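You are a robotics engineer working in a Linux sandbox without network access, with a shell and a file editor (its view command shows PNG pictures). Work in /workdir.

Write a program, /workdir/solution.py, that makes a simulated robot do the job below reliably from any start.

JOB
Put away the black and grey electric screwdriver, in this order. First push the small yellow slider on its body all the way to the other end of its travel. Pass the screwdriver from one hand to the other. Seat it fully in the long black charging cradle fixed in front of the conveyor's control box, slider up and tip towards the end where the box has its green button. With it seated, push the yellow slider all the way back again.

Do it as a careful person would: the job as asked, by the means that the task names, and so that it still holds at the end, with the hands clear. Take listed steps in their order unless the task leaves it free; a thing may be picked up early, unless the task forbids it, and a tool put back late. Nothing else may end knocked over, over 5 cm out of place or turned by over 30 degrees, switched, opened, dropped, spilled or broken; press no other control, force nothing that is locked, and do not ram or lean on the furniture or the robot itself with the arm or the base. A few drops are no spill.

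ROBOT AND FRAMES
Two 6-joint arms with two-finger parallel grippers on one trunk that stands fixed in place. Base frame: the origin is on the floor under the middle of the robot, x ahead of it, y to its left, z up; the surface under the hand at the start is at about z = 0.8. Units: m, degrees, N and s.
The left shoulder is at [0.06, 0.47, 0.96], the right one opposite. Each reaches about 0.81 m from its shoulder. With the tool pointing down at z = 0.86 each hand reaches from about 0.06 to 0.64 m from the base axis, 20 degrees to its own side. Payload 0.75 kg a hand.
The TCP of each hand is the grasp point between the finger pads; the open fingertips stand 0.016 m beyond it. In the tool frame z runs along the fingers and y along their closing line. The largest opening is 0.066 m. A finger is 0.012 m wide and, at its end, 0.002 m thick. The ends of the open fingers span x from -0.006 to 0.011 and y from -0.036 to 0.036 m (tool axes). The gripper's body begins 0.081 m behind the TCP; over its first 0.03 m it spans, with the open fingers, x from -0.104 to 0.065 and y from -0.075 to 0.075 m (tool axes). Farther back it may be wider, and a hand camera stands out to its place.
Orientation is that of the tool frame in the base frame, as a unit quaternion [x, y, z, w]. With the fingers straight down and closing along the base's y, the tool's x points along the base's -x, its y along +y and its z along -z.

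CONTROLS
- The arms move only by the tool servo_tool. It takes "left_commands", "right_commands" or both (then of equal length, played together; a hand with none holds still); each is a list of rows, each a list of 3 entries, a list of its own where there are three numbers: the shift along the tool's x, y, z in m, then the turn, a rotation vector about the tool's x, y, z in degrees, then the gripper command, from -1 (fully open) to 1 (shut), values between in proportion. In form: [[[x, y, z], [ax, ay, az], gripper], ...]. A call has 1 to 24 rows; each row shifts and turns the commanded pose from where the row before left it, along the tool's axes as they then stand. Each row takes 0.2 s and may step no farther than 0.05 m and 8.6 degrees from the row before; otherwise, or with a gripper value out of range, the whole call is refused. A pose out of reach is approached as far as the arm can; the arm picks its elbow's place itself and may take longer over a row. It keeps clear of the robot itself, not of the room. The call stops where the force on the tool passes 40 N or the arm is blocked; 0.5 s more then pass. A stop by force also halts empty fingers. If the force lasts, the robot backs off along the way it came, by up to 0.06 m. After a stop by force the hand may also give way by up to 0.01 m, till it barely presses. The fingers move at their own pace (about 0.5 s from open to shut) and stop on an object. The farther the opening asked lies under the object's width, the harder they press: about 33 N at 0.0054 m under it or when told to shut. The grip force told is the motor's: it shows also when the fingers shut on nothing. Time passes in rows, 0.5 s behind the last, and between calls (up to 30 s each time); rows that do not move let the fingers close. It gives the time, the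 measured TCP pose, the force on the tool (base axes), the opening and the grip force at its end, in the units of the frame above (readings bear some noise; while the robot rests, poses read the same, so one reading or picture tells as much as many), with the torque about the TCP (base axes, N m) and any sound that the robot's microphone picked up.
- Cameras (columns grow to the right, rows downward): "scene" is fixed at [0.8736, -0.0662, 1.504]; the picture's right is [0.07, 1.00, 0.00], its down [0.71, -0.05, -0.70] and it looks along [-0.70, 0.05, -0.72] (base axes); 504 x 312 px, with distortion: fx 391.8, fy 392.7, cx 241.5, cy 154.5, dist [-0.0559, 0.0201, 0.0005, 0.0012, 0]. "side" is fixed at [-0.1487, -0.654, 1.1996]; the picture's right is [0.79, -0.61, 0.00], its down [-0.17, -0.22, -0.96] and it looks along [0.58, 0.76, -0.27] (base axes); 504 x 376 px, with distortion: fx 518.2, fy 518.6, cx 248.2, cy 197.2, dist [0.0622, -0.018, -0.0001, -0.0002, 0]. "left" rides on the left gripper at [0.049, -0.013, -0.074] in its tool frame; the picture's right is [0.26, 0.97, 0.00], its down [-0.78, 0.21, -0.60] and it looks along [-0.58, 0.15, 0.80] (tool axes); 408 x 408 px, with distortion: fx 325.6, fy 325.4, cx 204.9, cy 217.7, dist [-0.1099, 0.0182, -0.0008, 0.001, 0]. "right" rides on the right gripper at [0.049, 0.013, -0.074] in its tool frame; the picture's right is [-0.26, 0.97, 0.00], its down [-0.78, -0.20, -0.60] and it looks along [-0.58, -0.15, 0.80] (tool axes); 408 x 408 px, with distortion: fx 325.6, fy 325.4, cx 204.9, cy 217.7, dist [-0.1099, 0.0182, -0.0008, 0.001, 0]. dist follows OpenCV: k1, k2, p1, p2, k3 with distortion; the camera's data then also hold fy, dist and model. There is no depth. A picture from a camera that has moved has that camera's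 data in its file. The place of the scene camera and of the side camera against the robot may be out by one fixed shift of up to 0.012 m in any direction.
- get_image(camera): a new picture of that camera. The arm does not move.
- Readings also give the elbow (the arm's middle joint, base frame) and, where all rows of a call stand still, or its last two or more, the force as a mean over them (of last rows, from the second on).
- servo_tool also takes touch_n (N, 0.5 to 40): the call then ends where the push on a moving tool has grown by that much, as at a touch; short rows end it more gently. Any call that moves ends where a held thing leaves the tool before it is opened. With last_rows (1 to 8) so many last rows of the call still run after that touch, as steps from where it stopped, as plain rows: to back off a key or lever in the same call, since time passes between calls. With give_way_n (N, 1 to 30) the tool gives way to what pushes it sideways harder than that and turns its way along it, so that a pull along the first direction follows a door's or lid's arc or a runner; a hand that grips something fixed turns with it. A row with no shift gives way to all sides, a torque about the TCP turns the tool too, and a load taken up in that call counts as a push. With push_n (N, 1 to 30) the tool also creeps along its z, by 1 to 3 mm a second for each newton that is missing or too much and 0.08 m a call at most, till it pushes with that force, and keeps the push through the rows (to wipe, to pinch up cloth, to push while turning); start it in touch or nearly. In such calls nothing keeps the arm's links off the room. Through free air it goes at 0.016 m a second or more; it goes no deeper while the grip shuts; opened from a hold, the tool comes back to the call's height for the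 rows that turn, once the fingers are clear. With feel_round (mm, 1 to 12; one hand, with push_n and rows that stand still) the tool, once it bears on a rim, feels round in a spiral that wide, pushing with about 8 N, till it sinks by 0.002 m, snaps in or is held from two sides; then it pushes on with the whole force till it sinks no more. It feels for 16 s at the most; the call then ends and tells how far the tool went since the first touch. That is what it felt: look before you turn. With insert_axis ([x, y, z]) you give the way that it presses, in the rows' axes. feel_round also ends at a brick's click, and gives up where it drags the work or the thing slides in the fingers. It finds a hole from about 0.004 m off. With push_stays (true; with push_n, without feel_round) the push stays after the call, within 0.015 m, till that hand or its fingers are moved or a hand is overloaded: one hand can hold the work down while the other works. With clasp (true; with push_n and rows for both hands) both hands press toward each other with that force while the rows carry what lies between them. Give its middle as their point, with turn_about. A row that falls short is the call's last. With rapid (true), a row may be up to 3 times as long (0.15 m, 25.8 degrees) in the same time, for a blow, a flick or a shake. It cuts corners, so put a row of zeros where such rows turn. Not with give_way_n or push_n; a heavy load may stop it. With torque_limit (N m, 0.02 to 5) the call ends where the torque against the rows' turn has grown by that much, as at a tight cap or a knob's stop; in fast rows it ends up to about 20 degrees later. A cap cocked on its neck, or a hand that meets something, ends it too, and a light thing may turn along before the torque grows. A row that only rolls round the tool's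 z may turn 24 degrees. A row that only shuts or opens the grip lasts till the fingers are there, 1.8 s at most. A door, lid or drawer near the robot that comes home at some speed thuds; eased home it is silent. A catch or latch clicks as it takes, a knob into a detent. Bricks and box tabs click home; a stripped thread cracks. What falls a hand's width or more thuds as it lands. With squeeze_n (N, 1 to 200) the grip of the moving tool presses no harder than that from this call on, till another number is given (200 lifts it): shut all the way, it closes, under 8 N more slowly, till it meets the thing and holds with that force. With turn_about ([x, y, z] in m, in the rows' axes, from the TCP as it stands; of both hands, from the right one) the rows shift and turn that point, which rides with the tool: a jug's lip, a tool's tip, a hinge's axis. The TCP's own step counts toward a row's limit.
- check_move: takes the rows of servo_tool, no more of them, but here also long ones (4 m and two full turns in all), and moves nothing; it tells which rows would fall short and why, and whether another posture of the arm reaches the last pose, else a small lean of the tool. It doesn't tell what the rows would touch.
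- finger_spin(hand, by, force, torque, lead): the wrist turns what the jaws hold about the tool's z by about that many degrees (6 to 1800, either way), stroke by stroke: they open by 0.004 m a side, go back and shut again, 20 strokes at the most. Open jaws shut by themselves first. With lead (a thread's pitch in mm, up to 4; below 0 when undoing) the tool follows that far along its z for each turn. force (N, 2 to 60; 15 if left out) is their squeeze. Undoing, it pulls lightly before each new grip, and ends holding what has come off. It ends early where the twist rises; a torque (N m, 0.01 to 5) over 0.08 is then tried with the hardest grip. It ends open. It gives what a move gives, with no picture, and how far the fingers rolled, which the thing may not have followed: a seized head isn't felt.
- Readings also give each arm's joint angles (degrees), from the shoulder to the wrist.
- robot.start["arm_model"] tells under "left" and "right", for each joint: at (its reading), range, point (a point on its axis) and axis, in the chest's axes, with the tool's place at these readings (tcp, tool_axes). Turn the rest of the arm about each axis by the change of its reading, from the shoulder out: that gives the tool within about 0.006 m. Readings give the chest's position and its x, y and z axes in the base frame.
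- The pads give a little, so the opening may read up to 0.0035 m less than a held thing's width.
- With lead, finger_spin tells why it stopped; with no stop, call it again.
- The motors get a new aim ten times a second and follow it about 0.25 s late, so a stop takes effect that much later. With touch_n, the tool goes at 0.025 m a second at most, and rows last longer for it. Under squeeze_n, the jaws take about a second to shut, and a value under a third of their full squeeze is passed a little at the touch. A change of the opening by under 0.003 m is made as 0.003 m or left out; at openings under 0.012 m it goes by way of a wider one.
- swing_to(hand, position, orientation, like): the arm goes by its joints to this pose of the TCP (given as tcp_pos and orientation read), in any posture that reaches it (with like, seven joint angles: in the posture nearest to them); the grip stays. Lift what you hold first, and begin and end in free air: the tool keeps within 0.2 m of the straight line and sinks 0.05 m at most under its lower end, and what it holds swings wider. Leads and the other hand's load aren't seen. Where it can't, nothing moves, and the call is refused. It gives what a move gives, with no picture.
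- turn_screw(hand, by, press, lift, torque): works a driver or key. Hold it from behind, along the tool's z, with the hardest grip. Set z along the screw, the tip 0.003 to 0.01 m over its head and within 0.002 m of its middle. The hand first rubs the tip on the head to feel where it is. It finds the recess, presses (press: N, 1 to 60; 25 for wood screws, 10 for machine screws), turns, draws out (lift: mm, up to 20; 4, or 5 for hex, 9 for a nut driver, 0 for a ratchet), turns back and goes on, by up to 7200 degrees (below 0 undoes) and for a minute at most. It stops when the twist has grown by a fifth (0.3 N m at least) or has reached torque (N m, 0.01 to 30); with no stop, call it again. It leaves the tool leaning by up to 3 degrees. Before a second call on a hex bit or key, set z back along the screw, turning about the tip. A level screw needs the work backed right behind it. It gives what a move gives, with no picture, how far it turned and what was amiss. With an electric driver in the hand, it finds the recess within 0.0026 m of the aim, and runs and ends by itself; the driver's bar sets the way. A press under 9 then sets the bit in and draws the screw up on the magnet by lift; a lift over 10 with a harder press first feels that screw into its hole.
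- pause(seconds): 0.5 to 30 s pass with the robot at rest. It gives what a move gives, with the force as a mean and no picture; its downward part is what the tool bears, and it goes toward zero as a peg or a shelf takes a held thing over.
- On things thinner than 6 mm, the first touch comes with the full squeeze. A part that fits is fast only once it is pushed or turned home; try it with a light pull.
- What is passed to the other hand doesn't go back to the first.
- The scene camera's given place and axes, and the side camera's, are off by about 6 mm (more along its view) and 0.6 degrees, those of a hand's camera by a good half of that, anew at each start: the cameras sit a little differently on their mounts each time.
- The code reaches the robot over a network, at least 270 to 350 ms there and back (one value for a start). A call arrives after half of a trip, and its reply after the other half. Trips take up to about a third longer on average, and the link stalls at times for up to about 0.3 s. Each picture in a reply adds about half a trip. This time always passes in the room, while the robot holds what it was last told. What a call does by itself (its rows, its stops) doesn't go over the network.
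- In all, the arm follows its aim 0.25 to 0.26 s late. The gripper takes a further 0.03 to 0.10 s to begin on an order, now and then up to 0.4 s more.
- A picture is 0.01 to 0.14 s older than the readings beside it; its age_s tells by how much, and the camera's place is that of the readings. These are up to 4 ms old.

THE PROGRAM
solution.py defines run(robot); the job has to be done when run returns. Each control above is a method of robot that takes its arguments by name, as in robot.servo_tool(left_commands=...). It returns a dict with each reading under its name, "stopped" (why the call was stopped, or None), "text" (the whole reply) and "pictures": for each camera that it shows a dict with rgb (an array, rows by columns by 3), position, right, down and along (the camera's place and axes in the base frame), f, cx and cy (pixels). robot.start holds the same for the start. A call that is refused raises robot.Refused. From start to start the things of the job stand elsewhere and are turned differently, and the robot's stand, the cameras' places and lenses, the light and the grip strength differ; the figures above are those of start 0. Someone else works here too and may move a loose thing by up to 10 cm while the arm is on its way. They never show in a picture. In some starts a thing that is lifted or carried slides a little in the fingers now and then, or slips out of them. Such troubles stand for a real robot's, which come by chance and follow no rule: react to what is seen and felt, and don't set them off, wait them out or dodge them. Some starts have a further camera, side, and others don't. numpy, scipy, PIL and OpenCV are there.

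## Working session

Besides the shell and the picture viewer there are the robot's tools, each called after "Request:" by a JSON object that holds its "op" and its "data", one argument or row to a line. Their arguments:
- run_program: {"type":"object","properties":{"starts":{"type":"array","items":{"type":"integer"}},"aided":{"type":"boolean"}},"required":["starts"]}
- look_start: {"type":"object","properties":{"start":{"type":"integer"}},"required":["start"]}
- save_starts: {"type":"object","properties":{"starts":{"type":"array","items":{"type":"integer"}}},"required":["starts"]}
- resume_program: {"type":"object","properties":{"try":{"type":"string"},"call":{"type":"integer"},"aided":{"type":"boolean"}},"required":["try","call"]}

Start 0 reads:
time: 0.0
left_tcp_pos: [0.327, 0.136, 1.0339]
left_orientation: [0.001, 1.0, 0.004, -0.005]
left_wrist_force: [0.7, 0.9, 0.1]
left_torque: [0.01, 0.0, 0.02]
left_width: 0.0659
left_grip_force: 0.0
left_joint angles: [51.3, 13.9, 0.0, 76.7, 0.1, 90.1, 51.2]
left_elbow: [0.1408, 0.3689, 1.237]
right_tcp_pos: [0.3383, -0.1046, 0.9961]
right_orientation: [0.0, 1.0, -0.005, -0.004]
right_wrist_force: [0.8, 0.7, 0.0]
right_torque: [-0.02, 0.0, -0.01]
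right_width: 0.0659
right_grip_force: 0.1
right_joint angles: [52.7, 21.0, 0.0, 73.3, 0.0, 86.4, 52.6]
right_elbow: [0.159, -0.3399, 1.2189]
chest position: [0.0001, 0.0001, 0.96]
chest axes: [[1.0, -0.0002, 0.0], [0.0002, 1.0, 0.0], [0.0, 0.0, 1.0]]
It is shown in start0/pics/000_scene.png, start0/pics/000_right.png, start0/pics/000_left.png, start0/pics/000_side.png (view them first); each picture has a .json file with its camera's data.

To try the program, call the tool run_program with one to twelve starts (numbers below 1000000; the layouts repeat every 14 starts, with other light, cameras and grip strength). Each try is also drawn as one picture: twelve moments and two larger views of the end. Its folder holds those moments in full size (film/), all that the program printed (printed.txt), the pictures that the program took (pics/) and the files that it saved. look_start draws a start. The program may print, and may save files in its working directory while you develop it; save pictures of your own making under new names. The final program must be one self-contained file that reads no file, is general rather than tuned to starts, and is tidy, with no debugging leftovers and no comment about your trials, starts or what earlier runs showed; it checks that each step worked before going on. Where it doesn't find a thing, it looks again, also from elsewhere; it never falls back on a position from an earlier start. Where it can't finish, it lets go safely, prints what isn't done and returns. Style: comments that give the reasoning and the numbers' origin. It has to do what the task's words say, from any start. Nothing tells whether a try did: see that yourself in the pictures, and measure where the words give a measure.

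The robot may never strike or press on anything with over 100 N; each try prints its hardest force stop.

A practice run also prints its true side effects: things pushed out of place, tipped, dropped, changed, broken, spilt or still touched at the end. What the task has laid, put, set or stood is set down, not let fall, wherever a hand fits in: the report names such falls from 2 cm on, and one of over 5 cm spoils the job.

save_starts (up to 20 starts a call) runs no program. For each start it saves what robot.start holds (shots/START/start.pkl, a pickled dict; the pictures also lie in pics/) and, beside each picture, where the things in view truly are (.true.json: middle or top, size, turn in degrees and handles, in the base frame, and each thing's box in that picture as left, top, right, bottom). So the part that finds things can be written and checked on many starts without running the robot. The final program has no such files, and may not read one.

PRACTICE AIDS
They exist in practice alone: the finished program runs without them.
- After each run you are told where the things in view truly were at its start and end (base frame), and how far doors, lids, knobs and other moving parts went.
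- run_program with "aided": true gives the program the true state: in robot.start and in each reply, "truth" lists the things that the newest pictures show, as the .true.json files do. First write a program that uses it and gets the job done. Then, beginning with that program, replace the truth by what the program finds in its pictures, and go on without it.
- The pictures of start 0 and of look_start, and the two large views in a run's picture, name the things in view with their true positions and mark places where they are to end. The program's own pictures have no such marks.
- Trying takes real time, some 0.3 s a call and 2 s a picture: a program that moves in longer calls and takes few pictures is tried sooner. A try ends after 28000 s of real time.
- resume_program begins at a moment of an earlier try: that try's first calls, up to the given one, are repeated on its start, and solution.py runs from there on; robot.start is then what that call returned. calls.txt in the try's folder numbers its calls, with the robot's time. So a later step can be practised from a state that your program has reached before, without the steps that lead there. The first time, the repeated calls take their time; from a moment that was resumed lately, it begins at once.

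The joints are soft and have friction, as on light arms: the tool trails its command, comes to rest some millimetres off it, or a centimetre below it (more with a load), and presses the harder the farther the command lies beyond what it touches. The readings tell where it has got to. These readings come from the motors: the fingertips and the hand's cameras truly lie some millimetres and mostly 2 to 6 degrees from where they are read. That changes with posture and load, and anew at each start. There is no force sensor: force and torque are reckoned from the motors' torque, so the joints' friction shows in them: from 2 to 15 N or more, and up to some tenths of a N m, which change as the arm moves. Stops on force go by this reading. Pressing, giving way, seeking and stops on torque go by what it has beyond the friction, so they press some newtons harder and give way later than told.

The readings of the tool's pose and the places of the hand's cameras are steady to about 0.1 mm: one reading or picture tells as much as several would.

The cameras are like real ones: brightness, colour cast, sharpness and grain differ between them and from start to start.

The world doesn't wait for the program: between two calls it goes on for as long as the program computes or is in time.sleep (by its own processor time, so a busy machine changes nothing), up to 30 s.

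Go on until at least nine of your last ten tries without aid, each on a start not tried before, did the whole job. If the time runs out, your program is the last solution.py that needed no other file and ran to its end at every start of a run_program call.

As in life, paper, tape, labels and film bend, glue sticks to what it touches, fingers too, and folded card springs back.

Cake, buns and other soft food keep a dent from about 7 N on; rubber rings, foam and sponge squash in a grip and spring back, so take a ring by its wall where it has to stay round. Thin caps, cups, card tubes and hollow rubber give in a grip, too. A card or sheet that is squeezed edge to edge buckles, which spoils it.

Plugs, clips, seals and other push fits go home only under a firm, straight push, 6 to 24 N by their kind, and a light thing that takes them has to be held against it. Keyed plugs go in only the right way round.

```bash
cd /workdir; ls -laR . | head -50; cat start0/pics/*.json; nproc; free -g; python3 -c "import cv2,scipy,numpy;print(cv2.__version__,scipy.__version__,numpy.__version__)"; pip list 2>/dev/null | head -60
```

```text
.:
total 16
drwxr-xr-x  4 agent agent 4096 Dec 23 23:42 .
drwxr-xr-x 22 root  root  4096 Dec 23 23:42 ..
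drwxr-xr-x  2 agent agent 4096 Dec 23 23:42 pics
drwxr-xr-x  3 agent agent 4096 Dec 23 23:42 start0

./pics:
total 8
drwxr-xr-x 2 agent agent 4096 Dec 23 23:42 .
drwxr-xr-x 4 agent agent 4096 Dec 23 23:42 ..

./start0:
total 12
drwxr-xr-x 3 agent agent 4096 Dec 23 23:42 .
drwxr-xr-x 4 agent agent 4096 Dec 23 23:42 ..
drwxr-xr-x 2 agent agent 4096 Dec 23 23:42 pics

./start0/pics:
total 972
drwxr-xr-x 2 agent agent   4096 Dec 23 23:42 .
drwxr-xr-x 3 agent agent   4096 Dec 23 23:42 ..
-rw-r--r-- 1 agent agent    275 Jan  1  1970 000_left.json
-rw-r--r-- 1 agent agent 235931 Jan  1  1970 000_left.png
-rw-r--r-- 1 agent agent    278 Jan  1  1970 000_right.json
-rw-r--r-- 1 agent agent 260261 Jan  1  1970 000_right.png
-rw-r--r-- 1 agent agent    273 Jan  1  1970 000_scene.json
-rw-r--r-- 1 agent agent 205563 Jan  1  1970 000_scene.png
-rw-r--r-- 1 agent agent    278 Jan  1  1970 000_side.json
-rw-r--r-- 1 agent agent 258830 Jan  1  1970 000_side.png
{"position": [0.2786, 0.1224, 1.1089], "right": [-0.256, 0.9667, 0.0099], "down": [0.7801, 0.2006, 0.5927], "along": [0.5709, 0.1594, -0.8054], "f": 325.6, "cx": 204.9, "cy": 217.7, "fy": 325.4, "dist": [-0.1099, 0.0182, -0.0008, 0.001, 0], "model": "radial", "age_s": 0.048}{"position": [0.2901, -0.0913, 1.0699], "right": [0.2546, 0.967, -0.0129], "down": [0.7802, -0.1976, 0.5934], "along": [0.5713, -0.1612, -0.8048], "f": 325.6, "cx": 204.9, "cy": 217.7, "fy": 325.4, "dist": [-0.1099, 0.0182, -0.0008, 0.001, 0], "model": "radial", "age_s": 0.053}{"position": [0.8736, -0.0662, 1.504], "right": [0.0717, 0.9974, 0.0], "down": [0.7147, -0.0514, -0.6975], "along": [-0.6958, 0.05, -0.7165], "f": 391.8, "cx": 241.5, "cy": 154.5, "fy": 392.7, "dist": [-0.0559, 0.0201, 0.0005, 0.0012, 0], "model": "radial", "age_s": 0.026}{"position": [-0.1487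, -0.654, 1.1996], "right": [0.7939, -0.6081, 0.0], "down": [-0.1669, -0.2179, -0.9616], "along": [0.5847, 0.7634, -0.2744], "f": 518.2, "cx": 248.2, "cy": 197.2, "fy": 518.6, "dist": [0.0622, -0.018, -0.0001, -0.0002, 0], "model": "radial", "age_s": 0.043}2
               total        used        free      shared  buff/cache   available
Mem:               3           0           3           0           0           3
Swap:              0           0           0
4.12.0 1.16.1 2.3.5
```

View /workdir/start0/pics/000_scene.png

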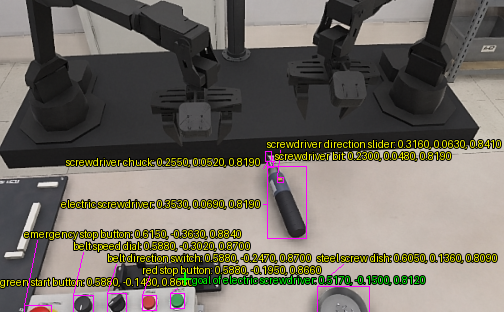

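View /workdir/start0/pics/000_right.png

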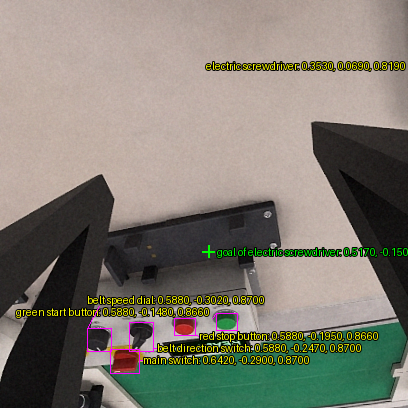

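View /workdir/start0/pics/000_left.png

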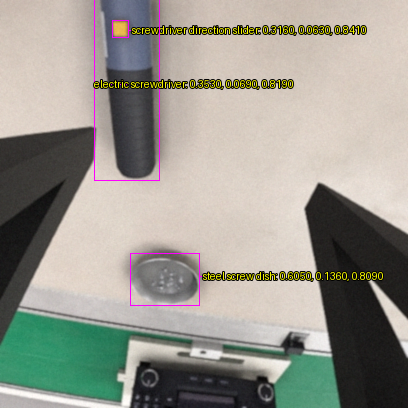

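View /workdir/start0/pics/000_side.png

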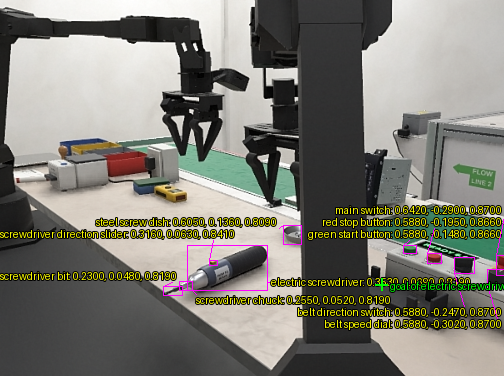

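Request:
{"op": "save_starts", "data": {
  "starts": [0,1,2,3,4,5,6,7,8,9,10,11,12,13,14,15,16,17,18,19]
}}

```text
shots/0: start.pkl, pics/000_scene.true.json, pics/000_right.true.json, pics/000_left.true.json, pics/000_side.true.json
shots/1: start.pkl, pics/000_scene.true.json, pics/000_right.true.json, pics/000_left.true.json, pics/000_side.true.json
shots/2: start.pkl, pics/000_scene.true.json, pics/000_right.true.json, pics/000_left.true.json, pics/000_side.true.json
shots/3: start.pkl, pics/000_scene.true.json, pics/000_right.true.json, pics/000_left.true.json, pics/000_side.true.json
shots/4: start.pkl, pics/000_scene.true.json, pics/000_right.true.json, pics/000_left.true.json, pics/000_side.true.json
shots/5: start.pkl, pics/000_scene.true.json, pics/000_right.true.json, pics/000_left.true.json, pics/000_side.true.json
shots/6: start.pkl, pics/000_scene.true.json, pics/000_right.true.json, pics/000_left.true.json, pics/000_side.true.json
shots/7: start.pkl, pics/000_scene.true.json, pics/000_right.true.json, pics/000_left.true.json, pics/000_side.true.json
shots/8: start.pkl, pics/000_scene.true.json, pics/000_right.true.json, pics/000_left.true.json, pics/000_side.true.json
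shots/9: start.pkl, pics/000_scene.true.json, pics/000_right.true.json, pics/000_left.true.json, pics/000_side.true.json
shots/10: start.pkl, pics/000_scene.true.json, pics/000_right.true.json, pics/000_left.true.json, pics/000_side.true.json
shots/11: start.pkl, pics/000_scene.true.json, pics/000_right.true.json, pics/000_left.true.json, pics/000_side.true.json
shots/12: start.pkl, pics/000_scene.true.json, pics/000_right.true.json, pics/000_left.true.json, pics/000_side.true.json
shots/13: start.pkl, pics/000_scene.true.json, pics/000_right.true.json, pics/000_left.true.json, pics/000_side.true.json
shots/14: start.pkl, pics/000_scene.true.json, pics/000_right.true.json, pics/000_left.true.json, pics/000_side.true.json
shots/15: start.pkl, pics/000_scene.true.json, pics/000_right.true.json, pics/000_left.true.json, pics/000_side.true.json
shots/16: start.pkl, pics/000_scene.true.json, pics/000_right.true.json, pics/000_left.true.json, pics/000_side.true.json
shots/17: start.pkl, pics/000_scene.true.json, pics/000_right.true.json, pics/000_left.true.json, pics/000_side.true.json
shots/18: start.pkl, pics/000_scene.true.json, pics/000_right.true.json, pics/000_left.true.json, pics/000_side.true.json
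shots/19: start.pkl, pics/000_scene.true.json, pics/000_right.true.json, pics/000_left.true.json, pics/000_side.true.json
```

```bash
cd /workdir; ls -la shots/0 shots/0/pics; cat shots/0/pics/000_scene.true.json; echo; cat shots/0/pics/000_right.true.json; echo; python3 -c "
import pickle
s=pickle.load(open('shots/0/start.pkl','rb'))
for k,v in s.items():
    if k=='pictures':
        for c,p in v.items(): print(c,{a:(b if a!='rgb' else b.shape) for a,b in p.items()})
    else: print(k,':',v)
"
```

```text
shots/0:
total 2012
drwxr-xr-x  3 agent agent    4096 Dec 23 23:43 .
drwxr-xr-x 22 agent agent    4096 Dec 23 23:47 ..
drwxr-xr-x  2 agent agent    4096 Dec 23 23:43 pics
-rw-r--r--  1 agent agent 2044517 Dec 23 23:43 start.pkl

shots/0/pics:
total 968
drwxr-xr-x 2 agent agent   4096 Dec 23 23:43 .
drwxr-xr-x 3 agent agent   4096 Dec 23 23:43 ..
-rw-r--r-- 1 agent agent    275 Jan  1  1970 000_left.json
-rw-r--r-- 1 agent agent 241463 Jan  1  1970 000_left.png
-rw-r--r-- 1 agent agent   2240 Jan  1  1970 000_left.true.json
-rw-r--r-- 1 agent agent    278 Jan  1  1970 000_right.json
-rw-r--r-- 1 agent agent 266594 Jan  1  1970 000_right.png
-rw-r--r-- 1 agent agent   2328 Jan  1  1970 000_right.true.json
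-rw-r--r-- 1 agent agent    273 Jan  1  1970 000_scene.json
-rw-r--r-- 1 agent agent 186831 Jan  1  1970 000_scene.png
-rw-r--r-- 1 agent agent   2442 Jan  1  1970 000_scene.true.json
-rw-r--r-- 1 agent agent    278 Jan  1  1970 000_side.json
-rw-r--r-- 1 agent agent 246641 Jan  1  1970 000_side.png
-rw-r--r-- 1 agent agent   2446 Jan  1  1970 000_side.true.json
{"time_s": 0.0, "things": [{"name": "screwdriver direction slider", "centre": [0.316, 0.063, 0.841], "handles": [[0.316, 0.063, 0.842]], "moves": "slides", "axis": [0.99, 0.17, 0.0], "now": 0.0, "shut_open": [0.0, 0.009], "box": [277, 177, 283, 182]}, {"name": "electric screwdriver", "centre": [0.353, 0.069, 0.819], "size": [0.184, 0.038, 0.038], "yaw": 10.0, "tilt": 0, "foot_top_z": [0.8, 0.838], "box": [267, 166, 306, 238]}, {"name": "charging cradle", "top": [0.517, -0.15, 0.812], "size": [0.204, 0.041], "yaw": -90.0}, {"name": "screwdriver chuck", "centre": [0.255, 0.052, 0.819], "moves": "slides", "axis": [0.99, 0.17, 0.0], "now": -0.0, "shut_open": [0.0, 0.003], "box": [267, 161, 273, 167]}, {"name": "screwdriver bit", "centre": [0.23, 0.048, 0.819], "moves": "turns", "axis": [-0.99, -0.17, 0.0], "pivot": [0.228, 0.048, 0.819], "now": -0.0, "shut_open": [0.0, 360.0], "box": [265, 151, 271, 161]}, {"name": "green start button", "centre": [0.588, -0.148, 0.866], "handles": [[0.588, -0.148, 0.87]], "moves": "slides", "axis": [0.0, 0.0, -1.0], "now": -0.0, "shut_open": [0.0, 0.004], "box": [170, 293, 184, 308]}, {"name": "red stop button", "centre": [0.588, -0.195, 0.866], "handles": [[0.588, -0.195, 0.87]], "moves": "slides", "axis": [0.0, 0.0, -1.0], "now": -0.0, "shut_open": [0.0, 0.004], "box": [142, 295, 156, 310]}, {"name": "belt direction switch", "centre": [0.588, -0.247, 0.87], "handles": [[0.588, -0.247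, 0.875]], "moves": "turns", "axis": [0.0, 0.0, -1.0], "pivot": [0.588, -0.247, 0.862], "now": 45.0, "shut_open": [-45.0, 45.0], "box": [107, 293, 126, 313]}, {"name": "belt speed dial", "centre": [0.588, -0.302, 0.87], "handles": [[0.588, -0.302, 0.872]], "moves": "turns", "axis": [0.0, 0.0, -1.0], "pivot": [0.588, -0.302, 0.862], "now": 0.0, "shut_open": [-135.0, 135.0], "box": [73, 295, 93, 315]}, {"name": "steel screw dish", "centre": [0.605, 0.136, 0.809], "size": [0.09, 0.088, 0.017], "yaw": -90.0, "tilt": 0, "foot_top_z": [0.8, 0.817], "box": [317, 286, 369, 321]}, {"name": "main switch", "centre": [0.642, -0.29, 0.87], "handles": [[0.642, -0.29, 0.875]], "moves": "turns", "axis": [0.0, 0.0, -1.0], "pivot": [0.642, -0.29, 0.862], "now": 90.0, "shut_open": [0.0, 90.0]}, {"name": "emergency stop button", "centre": [0.615, -0.363, 0.884], "handles": [[0.615, -0.363, 0.889]], "moves": "slides", "axis": [0.0, 0.0, -1.0], "now": 0.0, "shut_open": [0.0, 0.006], "box": [24, 305, 51, 319]}]}
{"time_s": 0.0, "things": [{"name": "screwdriver direction slider", "centre": [0.316, 0.063, 0.841], "handles": [[0.316, 0.063, 0.842]], "moves": "slides", "axis": [0.99, 0.17, 0.0], "now": 0.0, "shut_open": [0.0, 0.009]}, {"name": "electric screwdriver", "centre": [0.353, 0.069, 0.819], "size": [0.184, 0.038, 0.038], "yaw": 10.0, "tilt": 0, "foot_top_z": [0.8, 0.838], "box": [420, -1, 433, 133]}, {"name": "charging cradle", "top": [0.517, -0.15, 0.812], "size": [0.204, 0.041], "yaw": -90.0}, {"name": "screwdriver chuck", "centre": [0.255, 0.052, 0.819], "moves": "slides", "axis": [0.99, 0.17, 0.0], "now": -0.0, "shut_open": [0.0, 0.003]}, {"name": "screwdriver bit", "centre": [0.23, 0.048, 0.819], "moves": "turns", "axis": [-0.99, -0.17, 0.0], "pivot": [0.228, 0.048, 0.819], "now": -0.0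, "shut_open": [0.0, 360.0]}, {"name": "green start button", "centre": [0.588, -0.148, 0.866], "handles": [[0.588, -0.148, 0.87]], "moves": "slides", "axis": [0.0, 0.0, -1.0], "now": -0.0, "shut_open": [0.0, 0.004], "box": [216, 313, 237, 330]}, {"name": "red stop button", "centre": [0.588, -0.195, 0.866], "handles": [[0.588, -0.195, 0.87]], "moves": "slides", "axis": [0.0, 0.0, -1.0], "now": -0.0, "shut_open": [0.0, 0.004], "box": [174, 318, 195, 335]}, {"name": "belt direction switch", "centre": [0.588, -0.247, 0.87], "handles": [[0.588, -0.247, 0.875]], "moves": "turns", "axis": [0.0, 0.0, -1.0], "pivot": [0.588, -0.247, 0.862], "now": 45.0, "shut_open": [-45.0, 45.0], "box": [129, 322, 153, 351]}, {"name": "belt speed dial", "centre": [0.588, -0.302, 0.87], "handles": [[0.588, -0.302, 0.872]], "moves": "turns", "axis": [0.0, 0.0, -1.0], "pivot": [0.588, -0.302, 0.862], "now": 0.0, "shut_open": [-135.0, 135.0], "box": [87, 328, 111, 351]}, {"name": "steel screw dish", "centre": [0.605, 0.136, 0.809], "size": [0.09, 0.088, 0.017], "yaw": -90.0, "tilt": 0, "foot_top_z": [0.8, 0.817]}, {"name": "main switch", "centre": [0.642, -0.29, 0.87], "handles": [[0.642, -0.29, 0.875]], "moves": "turns", "axis": [0.0, 0.0, -1.0], "pivot": [0.642, -0.29, 0.862], "now": 90.0, "shut_open": [0.0, 90.0], "box": [110, 349, 139, 373]}, {"name": "emergency stop button", "centre": [0.615, -0.363, 0.884], "handles": [[0.615, -0.363, 0.889]], "moves": "slides", "axis": [0.0, 0.0, -1.0], "now": 0.0, "shut_open": [0.0, 0.006]}]}
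stopped : None
text : time: 0.0
left_tcp_pos: [0.327, 0.136, 1.0339]
left_orientation: [0.001, 1.0, 0.004, -0.005]
left_wrist_force: [0.7, 0.9, 0.1]
left_torque: [0.01, 0.0, 0.02]
left_width: 0.0659
left_grip_force: 0.0
left_joint angles: [51.3, 13.9, 0.0, 76.7, 0.1, 90.1, 51.2]
left_elbow: [0.1408, 0.3689, 1.237]
right_tcp_pos: [0.3383, -0.1046, 0.9961]
right_orientation: [0.0, 1.0, -0.005, -0.004]
right_wrist_force: [0.8, 0.7, 0.0]
right_torque: [-0.02, 0.0, -0.01]
right_width: 0.0659
right_grip_force: 0.1
right_joint angles: [52.7, 21.0, 0.0, 73.3, 0.0, 86.4, 52.6]
right_elbow: [0.159, -0.3399, 1.2189]
chest position: [0.0001, 0.0001, 0.96]
chest axes: [[1.0, -0.0002, 0.0], [0.0002, 1.0, 0.0], [0.0, 0.0, 1.0]]
time : 0.0
left_tcp_pos : [0.327, 0.136, 1.0339]
left_orientation : [0.001, 1.0, 0.004, -0.005]
left_wrist_force : [0.7, 0.9, 0.1]
left_torque : [0.01, 0.0, 0.02]
left_width : 0.0659
left_grip_force : 0.0
left_joint angles : [51.3, 13.9, 0.0, 76.7, 0.1, 90.1, 51.2]
left_elbow : [0.1408, 0.3689, 1.237]
right_tcp_pos : [0.3383, -0.1046, 0.9961]
right_orientation : [0.0, 1.0, -0.005, -0.004]
right_wrist_force : [0.8, 0.7, 0.0]
right_torque : [-0.02, 0.0, -0.01]
right_width : 0.0659
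right_grip_force : 0.1
right_joint angles : [52.7, 21.0, 0.0, 73.3, 0.0, 86.4, 52.6]
right_elbow : [0.159, -0.3399, 1.2189]
chest position : [0.0001, 0.0001, 0.96]
chest axes : [[1.0, -0.0002, 0.0], [0.0002, 1.0, 0.0], [0.0, 0.0, 1.0]]
scene {'position': array([ 0.8736, -0.0662,  1.504 ]), 'right': array([0.0717, 0.9974, 0.    ]), 'down': array([ 0.7147, -0.0514, -0.6975]), 'along': array([-0.6958,  0.05  , -0.7165]), 'f': 391.8, 'cx': 241.5, 'cy': 154.5, 'fy': 392.7, 'dist': array([-0.0559,  0.0201,  0.0005,  0.0012,  0.    ]), 'model': 'radial', 'age_s': 0.026, 'rgb': (312, 504, 3)}
right {'position': array([ 0.2901, -0.0913,  1.0699]), 'right': array([ 0.2546,  0.967 , -0.0129]), 'down': array([ 0.7802, -0.1976,  0.5934]), 'along': array([ 0.5713, -0.1612, -0.8048]), 'f': 325.6, 'cx': 204.9, 'cy': 217.7, 'fy': 325.4, 'dist': array([-0.1099,  0.0182, -0.0008,  0.001 ,  0.    ]), 'model': 'radial', 'age_s': 0.053, 'rgb': (408, 408, 3)}
left {'position': array([0.2786, 0.1224, 1.1089]), 'right': array([-0.256 ,  0.9667,  0.0099]), 'down': array([0.7801, 0.2006, 0.5927]), 'along': array([ 0.5709,  0.1594, -0.8054]), 'f': 325.6, 'cx': 204.9, 'cy': 217.7, 'fy': 325.4, 'dist': array([-0.1099,  0.0182, -0.0008,  0.001 ,  0.    ]), 'model': 'radial', 'age_s': 0.048, 'rgb': (408, 408, 3)}
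side {'position': array([-0.1487, -0.654 ,  1.1996]), 'right': array([ 0.7939, -0.6081,  0.    ]), 'down': array([-0.1669, -0.2179, -0.9616]), 'along': array([ 0.5847,  0.7634, -0.2744]), 'f': 518.2, 'cx': 248.2, 'cy': 197.2, 'fy': 518.6, 'dist': array([ 0.0622, -0.018 , -0.0001, -0.0002,  0.    ]), 'model': 'radial', 'age_s': 0.043, 'rgb': (376, 504, 3)}
arm_model : {'left': {'at': [51.32, 13.92, 0.0, 76.66, 0.12, 90.14, 51.21], 'range': [[-175.0, 175.0], [-104.0, 70.0], [0.0, 0.0], [2.0, 178.0], [-175.0, 175.0], [-105.0, 126.0], [-175.0, 175.0]], 'point': [[0.06, 0.47, -0.0481], [0.06, 0.47, 0.0], [0.06, 0.47, 0.0], [0.1412, 0.3685, 0.2769], [0.2662, 0.2124, 0.2748], [0.3287, 0.1344, 0.2738], [0.3278, 0.1353, 0.1691]], 'axis': [[0.0, 0.0, -1.0], [0.7806, 0.625, 0.0], [0.0, 0.0, 0.0], [0.7806, 0.625, 0.0], [-0.625, 0.7806, 0.0101], [0.7806, 0.625, -0.002], [0.0094, -0.0085, 0.9999]], 'slides': [False, False, False, False, False, False, False], 'tcp': [0.3269, 0.1361, 0.0741], 'tool_axes': [[-1.0, 0.0011, 0.0086], [0.0011, 1.0, 0.0085], [-0.0086, 0.0085, -0.9999]]}, 'right': {'at': [52.71, 21.02, 0.0, 73.35, 0.02, 86.45, 52.64], 'range': [[-175.0, 175.0], [-104.0, 70.0], [0.0, 0.0], [2.0, 178.0], [-175.0, 175.0], [-105.0, 126.0], [-175.0, 175.0]], 'point': [[0.06, -0.47, -0.048], [0.06, -0.47, 0.0], [0.06, -0.47, 0.0], [0.1589, -0.3402, 0.2587], [0.2797, -0.1815, 0.2434], [0.3401, -0.1022, 0.2358], [0.3392, -0.1033, 0.1311]], 'axis': [[0.0, 0.0, 1.0], [-0.7956, 0.6059, 0.0], [0.0, 0.0, 0.0], [-0.7956, 0.6059, 0.0], [0.6041, 0.7933, -0.0763], [-0.7956, 0.6059, 0.0003], [-0.0089, -0.0112, -0.9999]], 'slides': [False, False, False, False, False, False, False], 'tcp': [0.3384, -0.1044, 0.0361], 'tool_axes': [[-1.0, -0.0004, 0.0081], [-0.0005, 0.9999, -0.0112], [-0.0081, -0.0112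, -0.9999]]}}
```

```bash
cd /workdir; mkdir -p dev view; cat > dev/common.py <<'E'
import pickle,json,glob,numpy as np,cv2
def load(i):
    s=pickle.load(open(f'/workdir/shots/{i}/start.pkl','rb'))
    T={}
    for f in glob.glob(f'/workdir/shots/{i}/pics/*.true.json'):
        for t in json.load(open(f))['things']: T[t['name']]=t
    return s,T
def mosaic(ims,cols,name,scale=1):
    h=max(i.shape[0] for i in ims);w=max(i.shape[1] for i in ims)
    rows=(len(ims)+cols-1)//cols
    M=np.zeros((rows*h,cols*w,3),np.uint8)
    for k,i in enumerate(ims):
        if i.ndim==2: i=np.dstack([i]*3)
        M[k//cols*h:k//cols*h+i.shape[0],k%cols*w:k%cols*w+i.shape[1]]=i
    if scale!=1: M=cv2.resize(M,None,fx=scale,fy=scale,interpolation=cv2.INTER_CUBIC if scale>1 else cv2.INTER_AREA)
    cv2.imwrite('/workdir/view/'+name,M[...,::-1])
E
cd dev; python3 -c "
from common import *
S=[];Sd=[];L=[];R=[]
for i in range(20):
    s,T=load(i)
    d=T['electric screwdriver'];sl=T['screwdriver direction slider'];c=T.get('charging cradle')
    print(i,d['centre'],d['yaw'],d['size'],'sl',sl['centre'],sl['now'],sl['shut_open'],sl['axis'],'bit',T['screwdriver bit']['centre'],'cr',c['top'],c['yaw'],c['size'],'g',T['green start button']['centre'],'r',T['red stop button']['centre'])
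    print('     ',s['left_tcp_pos'],s['right_tcp_pos'],s['chest position'],s['pictures']['scene']['position'],[ (k,T[k].get('centre')) for k in T if not any(w in k for w in ['screwdriver','button','switch','dial','cradle'])], {k:(p['rgb'].shape[:2],p['f']) for k,p in s['pictures'].items()})
    S.append(s['pictures']['scene']['rgb']);L.append(s['pictures']['left']['rgb']);R.append(s['pictures']['right']['rgb'])
    if 'side' in s['pictures']: Sd.append(s['pictures']['side']['rgb'])
mosaic(S[:15],3,'scene.png');mosaic(Sd[:15],4,'side.png');mosaic(L[:15],5,'left.png');mosaic(R[:15],5,'right.png')
"
```

```text
0 [0.353, 0.069, 0.819] 10.0 [0.184, 0.038, 0.038] sl [0.316, 0.063, 0.841] 0.0 [0.0, 0.009] [0.99, 0.17, 0.0] bit [0.23, 0.048, 0.819] cr [0.517, -0.15, 0.812] -90.0 [0.204, 0.041] g [0.588, -0.148, 0.866] r [0.588, -0.195, 0.866]
      [0.327, 0.136, 1.0339] [0.3383, -0.1046, 0.9961] [0.0001, 0.0001, 0.96] [ 0.8736 -0.0662  1.504 ] [('steel screw dish', [0.605, 0.136, 0.809])] {'scene': ((312, 504), 391.8), 'right': ((408, 408), 325.6), 'left': ((408, 408), 325.6), 'side': ((376, 504), 518.2)}
1 [0.423, 0.151, 0.819] -65.0 [0.184, 0.038, 0.038] sl [0.407, 0.184, 0.841] 0.0 [0.0, 0.009] [0.42, -0.91, 0.0] bit [0.371, 0.264, 0.819] cr [0.517, -0.1, 0.812] -90.0 [0.204, 0.041] g [0.588, -0.098, 0.866] r [0.588, -0.145, 0.866]
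      [0.3775, 0.3365, 1.0398] [0.2837, -0.0597, 1.0475] [0.0, 0.0001, 0.96] [ 0.9365 -0.2697  1.4023] [('pan head screw', [0.615, 0.097, 0.807]), ('steel screw dish', [0.605, 0.101, 0.809])] {'scene': ((312, 504), 408.1), 'right': ((408, 408), 325.6), 'left': ((408, 408), 325.6), 'side': ((376, 504), 518.2)}
2 [0.362, 0.305, 0.819] -73.0 [0.184, 0.038, 0.038] sl [0.351, 0.341, 0.841] 0.0 [0.0, 0.009] [0.29, -0.96, 0.0] bit [0.327, 0.425, 0.819] cr [0.517, -0.1, 0.812] -90.0 [0.204, 0.041] g [0.588, -0.098, 0.866] r [0.588, -0.145, 0.866]
      [0.3284, 0.3755, 1.1084] [0.2898, 0.009, 0.9948] [0.0001, -0.0, 0.9599] [0.809  0.4457 1.5549] [('steel screw dish', [0.605, 0.184, 0.809])] {'scene': ((312, 504), 408.1), 'right': ((408, 408), 325.6), 'left': ((408, 408), 325.6), 'side': ((376, 504), 441.6)}
3 [0.354, 0.117, 0.819] -39.0 [0.184, 0.038, 0.038] sl [0.326, 0.14, 0.841] 0.0 [0.0, 0.009] [0.78, -0.63, 0.0] bit [0.257, 0.195, 0.819] cr [0.517, -0.1, 0.812] -90.0 [0.204, 0.041] g [0.588, -0.098, 0.866] r [0.588, -0.145, 0.866]
      [0.4055, 0.3095, 1.0188] [0.3471, -0.0709, 0.9955] [0.0002, 0.0002, 0.9601] [ 0.7923 -0.164   1.5931] [('pan head screw', [0.616, 0.201, 0.807]), ('steel screw dish', [0.605, 0.193, 0.809]), ('small white edge block', [0.761, 0.277, 0.809])] {'scene': ((312, 504), 341.5), 'right': ((408, 408), 325.6), 'left': ((408, 408), 325.6), 'side': ((376, 504), 518.2)}
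4 [0.356, -0.068, 0.819] 0.0 [0.184, 0.038, 0.038] sl [0.319, -0.068, 0.841] 0.0 [0.0, 0.009] [1.0, 0.01, 0.0] bit [0.231, -0.069, 0.819] cr [0.517, -0.15, 0.812] -90.0 [0.204, 0.041] g [0.588, -0.148, 0.866] r [0.588, -0.195, 0.866]
      [0.3528, 0.0287, 1.0267] [0.3311, -0.2555, 1.0721] [0.0, 0.0002, 0.9601] [ 0.7357 -0.1818  1.5856] [('steel screw dish', [0.637, -0.015, 0.809]), ('lid', [0.628, -0.51, 0.943]), ('detergent bottle', [0.628, -0.51, 0.874])] {'scene': ((312, 504), 346.0), 'right': ((408, 408), 325.6), 'left': ((408, 408), 325.6), 'side': ((376, 504), 518.2)}
5 [0.317, -0.114, 0.819] -72.0 [0.184, 0.038, 0.038] sl [0.306, -0.078, 0.841] 0.0 [0.0, 0.009] [0.3, -0.95, 0.0] bit [0.279, 0.005, 0.819] cr [0.567, -0.15, 0.812] -90.0 [0.204, 0.041] g [0.638, -0.148, 0.866] r [0.638, -0.195, 0.866]
      [0.2868, 0.0461, 1.0615] [0.3315, -0.2545, 1.1053] [0.0001, -0.0001, 0.9601] [ 0.8247 -0.4651  1.4477] [('pan head screw', [0.552, -0.019, 0.807]), ('steel screw dish', [0.542, -0.015, 0.809])] {'scene': ((312, 504), 335.8), 'right': ((408, 408), 325.6), 'left': ((408, 408), 325.6), 'side': ((376, 504), 518.2)}
6 [0.359, -0.042, 0.819] -106.0 [0.184, 0.038, 0.038] sl [0.369, -0.006, 0.841] 0.0 [0.0, 0.009] [-0.28, -0.96, 0.0] bit [0.394, 0.078, 0.819] cr [0.567, -0.05, 0.812] -90.0 [0.204, 0.041] g [0.638, -0.048, 0.866] r [0.638, -0.095, 0.866]
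      [0.2765, 0.0879, 1.0627] [0.3183, -0.1549, 1.0514] [-0.0, 0.0, 0.9599] [0.5678 0.483  1.4559] [('steel screw dish', [0.584, 0.085, 0.809]), ('lid', [0.678, -0.41, 0.943])] {'scene': ((312, 504), 408.1), 'right': ((408, 408), 325.6), 'left': ((408, 408), 325.6), 'side': ((376, 504), 518.2)}
7 [0.289, -0.063, 0.819] -97.0 [0.184, 0.038, 0.038] sl [0.294, -0.026, 0.841] 0.0 [0.0, 0.009] [-0.12, -0.99, 0.0] bit [0.304, 0.061, 0.819] cr [0.517, -0.15, 0.812] -90.0 [0.204, 0.041] g [0.588, -0.148, 0.866] r [0.588, -0.195, 0.866]
      [0.348, 0.0625, 0.9955] [0.3613, -0.2108, 1.0435] [-0.0001, -0.0002, 0.9601] [0.8003 0.0482 1.5332] [('pan head screw', [0.559, -0.019, 0.807]), ('steel screw dish', [0.549, -0.015, 0.809])] {'scene': ((312, 504), 386.9), 'right': ((408, 408), 325.6), 'left': ((408, 408), 325.6), 'side': ((376, 504), 518.2)}Traceback (most recent call last):
  File "<string>", line 7, in <module>
    print(i,d['centre'],d['yaw'],d['size'],'sl',sl['centre'],sl['now'],sl['shut_open'],sl['axis'],'bit',T['screwdriver bit']['centre'],'cr',c['top'],c['yaw'],c['size'],'g',T['green start button']['centre'],'r',T['red stop button']['centre'])
                                                                                                                                                                            ~^^^^^^^^^^^^^^^^^^^^^^
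KeyError: 'green start button'
```

View /workdir/view/scene.png

```text
The path /workdir/view/scene.png does not exist. Please provide a valid path.
```

```bash
cd /workdir/dev; python3 -c "
from common import *
S=[];Sd=[];L=[];R=[]
for i in range(20):
    s,T=load(i)
    d=T['electric screwdriver'];sl=T['screwdriver direction slider'];c=T.get('charging cradle',{})
    print(i,d['centre'],d['yaw'],'sl',sl['centre'],sl['now'],'cr',c.get('top'),c.get('yaw'),'g',T.get('green start button',{}).get('centre'))
    if i>7: print('     ',s['left_tcp_pos'],s['right_tcp_pos'],s['pictures']['scene']['position'],[ (k,T[k].get('centre')) for k in T if not any(w in k for w in ['screwdriver','button','switch','dial','cradle'])], {k:(p['rgb'].shape[:2],p['f']) for k,p in s['pictures'].items()})
    S.append(s['pictures']['scene']['rgb']);L.append(s['pictures']['left']['rgb']);R.append(s['pictures']['right']['rgb'])
    if 'side' in s['pictures']: Sd.append(s['pictures']['side']['rgb'])
mosaic(S[:15],3,'scene.png');mosaic(Sd[:15],4,'side.png');mosaic(L[:15],5,'left.png');mosaic(R[:15],5,'right.png')
"
```

```text
0 [0.353, 0.069, 0.819] 10.0 sl [0.316, 0.063, 0.841] 0.0 cr [0.517, -0.15, 0.812] -90.0 g [0.588, -0.148, 0.866]
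1 [0.423, 0.151, 0.819] -65.0 sl [0.407, 0.184, 0.841] 0.0 cr [0.517, -0.1, 0.812] -90.0 g [0.588, -0.098, 0.866]
2 [0.362, 0.305, 0.819] -73.0 sl [0.351, 0.341, 0.841] 0.0 cr [0.517, -0.1, 0.812] -90.0 g [0.588, -0.098, 0.866]
3 [0.354, 0.117, 0.819] -39.0 sl [0.326, 0.14, 0.841] 0.0 cr [0.517, -0.1, 0.812] -90.0 g [0.588, -0.098, 0.866]
4 [0.356, -0.068, 0.819] 0.0 sl [0.319, -0.068, 0.841] 0.0 cr [0.517, -0.15, 0.812] -90.0 g [0.588, -0.148, 0.866]
5 [0.317, -0.114, 0.819] -72.0 sl [0.306, -0.078, 0.841] 0.0 cr [0.567, -0.15, 0.812] -90.0 g [0.638, -0.148, 0.866]
6 [0.359, -0.042, 0.819] -106.0 sl [0.369, -0.006, 0.841] 0.0 cr [0.567, -0.05, 0.812] -90.0 g [0.638, -0.048, 0.866]
7 [0.289, -0.063, 0.819] -97.0 sl [0.294, -0.026, 0.841] 0.0 cr [0.517, -0.15, 0.812] -90.0 g [0.588, -0.148, 0.866]
8 [0.352, -0.055, 0.819] -69.0 sl [0.339, -0.02, 0.841] 0.0 cr [0.517, -0.15, 0.812] -90.0 g None
      [0.3496, 0.0517, 0.9956] [0.3787, -0.2903, 1.0575] [ 0.8347 -0.3856  1.4306] [('pan head screw', [0.548, -0.019, 0.807]), ('steel screw dish', [0.538, -0.015, 0.809])] {'scene': ((312, 504), 392.2), 'right': ((408, 408), 325.6), 'left': ((408, 408), 325.6), 'side': ((376, 504), 518.2)}
9 [0.324, -0.05, 0.819] -55.0 sl [0.303, -0.02, 0.841] 0.0 cr [0.517, -0.15, 0.812] -90.0 g [0.588, -0.148, 0.866]
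      [0.3384, 0.1054, 1.025] [0.4109, -0.2664, 1.0414] [ 0.828  -0.3109  1.4856] [('lid', [0.628, -0.51, 0.943]), ('steel screw dish', [0.605, 0.024, 0.809]), ('detergent bottle', [0.628, -0.51, 0.874]), ('contact block slider', [0.536, -0.61, 0.845])] {'scene': ((312, 504), 331.9), 'right': ((408, 408), 325.6), 'left': ((408, 408), 325.6), 'side': ((376, 504), 518.2)}
10 [0.339, -0.053, 0.819] -82.0 sl [0.334, -0.016, 0.841] 0.0 cr [0.517, -0.1, 0.812] -90.0 g [0.588, -0.098, 0.866]
      [0.3321, 0.1233, 1.0414] [0.3135, -0.1651, 1.0846] [ 0.8121 -0.2164  1.514 ] [('pan head screw', [0.516, 0.055, 0.807]), ('steel screw dish', [0.518, 0.035, 0.809])] {'scene': ((312, 504), 343.1), 'right': ((408, 408), 325.6), 'left': ((408, 408), 325.6), 'side': ((376, 504), 518.2)}
11 [0.376, 0.331, 0.819] 0.0 sl [0.339, 0.331, 0.841] 0.0 cr [0.567, -0.1, 0.812] -90.0 g [0.638, -0.098, 0.866]
      [0.3597, 0.3966, 1.0464] [0.2882, 0.0285, 0.9948] [ 0.741  -0.3666  1.5692] [('yellow code scanner', [0.585, 0.66, 0.813]), ('pan head screw', [0.67, 0.19, 0.807]), ('steel screw dish', [0.655, 0.204, 0.809])] {'scene': ((312, 504), 308.8), 'right': ((408, 408), 325.6), 'left': ((408, 408), 325.6), 'side': ((376, 504), 518.2)}
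12 [0.368, 0.028, 0.819] -102.0 sl [0.375, 0.064, 0.841] 0.0 cr [0.517, -0.05, 0.812] -90.0 g [0.588, -0.048, 0.866]
      [0.3177, 0.1569, 1.0397] [0.3343, -0.1166, 0.9962] [0.7866 0.2697 1.4917] [('pan head screw', [0.529, 0.08, 0.807]), ('steel screw dish', [0.508, 0.085, 0.809])] {'scene': ((312, 504), 408.1), 'right': ((408, 408), 325.6), 'left': ((408, 408), 325.6), 'side': ((376, 504), 518.2)}
13 [0.43, -0.021, 0.819] -68.0 sl [0.416, 0.013, 0.841] 0.0 cr [0.567, -0.15, 0.812] -90.0 g [0.638, -0.148, 0.866]
      [0.2805, 0.0748, 1.0734] [0.3667, -0.201, 1.0272] [ 0.8303 -0.2985  1.5301] [('steel screw dish', [0.655, -0.05, 0.809])] {'scene': ((312, 504), 340.2), 'right': ((408, 408), 325.6), 'left': ((408, 408), 325.6), 'side': ((376, 504), 518.2)}
14 [0.353, 0.069, 0.819] 10.0 sl [0.316, 0.063, 0.841] 0.0 cr [0.517, -0.15, 0.812] -90.0 g [0.588, -0.148, 0.866]
      [0.3191, 0.154, 1.0235] [0.3762, -0.1827, 1.0177] [ 0.6723 -0.4239  1.5574] [('steel screw dish', [0.605, 0.136, 0.809]), ('lid', [0.628, -0.51, 0.943]), ('detergent bottle', [0.628, -0.51, 0.874])] {'scene': ((312, 504), 327.4), 'right': ((408, 408), 325.6), 'left': ((408, 408), 325.6), 'side': ((376, 504), 518.2)}
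15 [0.423, 0.151, 0.819] -65.0 sl [0.407, 0.184, 0.841] 0.0 cr [0.517, -0.1, 0.812] -90.0 g [0.588, -0.098, 0.866]
      [0.2995, 0.1903, 1.1074] [0.3483, -0.0641, 0.9961] [-0.1558  0.3683  1.4355] [('steel screw dish', [0.605, 0.101, 0.809])] {'scene': ((312, 504), 408.1), 'right': ((408, 408), 325.6), 'left': ((408, 408), 325.6), 'side': ((376, 504), 518.2)}
16 [0.362, 0.305, 0.819] -73.0 sl [0.351, 0.341, 0.841] 0.0 cr [0.517, -0.1, 0.812] -90.0 g [0.588, -0.098, 0.866]
      [0.3118, 0.329, 1.0794] [0.2876, 0.0367, 0.9973] [ 0.9493 -0.648   2.2257] [('pan head screw', [0.616, 0.192, 0.807]), ('steel screw dish', [0.605, 0.184, 0.809])] {'scene': ((312, 504), 408.1), 'right': ((408, 408), 325.6), 'left': ((408, 408), 325.6), 'side': ((376, 504), 518.2)}
17 [0.354, 0.117, 0.819] -39.0 sl [0.326, 0.14, 0.841] 0.0 cr [0.517, -0.1, 0.812] -90.0 g [0.588, -0.098, 0.866]
      [0.3471, 0.2338, 1.061] [0.3504, -0.0486, 0.9952] [-0.1964  0.4363  1.413 ] [('steel screw dish', [0.605, 0.193, 0.809])] {'scene': ((312, 504), 408.1), 'right': ((408, 408), 325.6), 'left': ((408, 408), 325.6), 'side': ((376, 504), 518.2)}
18 [0.356, -0.068, 0.819] 0.0 sl [0.319, -0.068, 0.841] 0.0 cr [0.517, -0.15, 0.812] -90.0 g [0.588, -0.148, 0.866]
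      [0.3522, 0.0383, 1.0293] [0.3543, -0.2221, 1.0244] [ 0.7697 -0.3789  1.5016] [('steel screw dish', [0.637, -0.015, 0.809]), ('detergent bottle', [0.628, -0.51, 0.874])] {'scene': ((312, 504), 339.2), 'right': ((408, 408), 325.6), 'left': ((408, 408), 325.6), 'side': ((376, 504), 518.2)}
19 [0.317, -0.114, 0.819] -72.0 sl [0.306, -0.078, 0.841] 0.0 cr [0.567, -0.15, 0.812] -90.0 g None
      [0.3511, 0.045, 0.9954] [0.3777, -0.3735, 1.1247] [-0.1965 -0.533   1.3743] [('pan head screw', [0.563, -0.02, 0.807]), ('steel screw dish', [0.542, -0.015, 0.809])] {'scene': ((312, 504), 408.1), 'right': ((408, 408), 325.6), 'left': ((408, 408), 325.6), 'side': ((376, 504), 507.9)}
```

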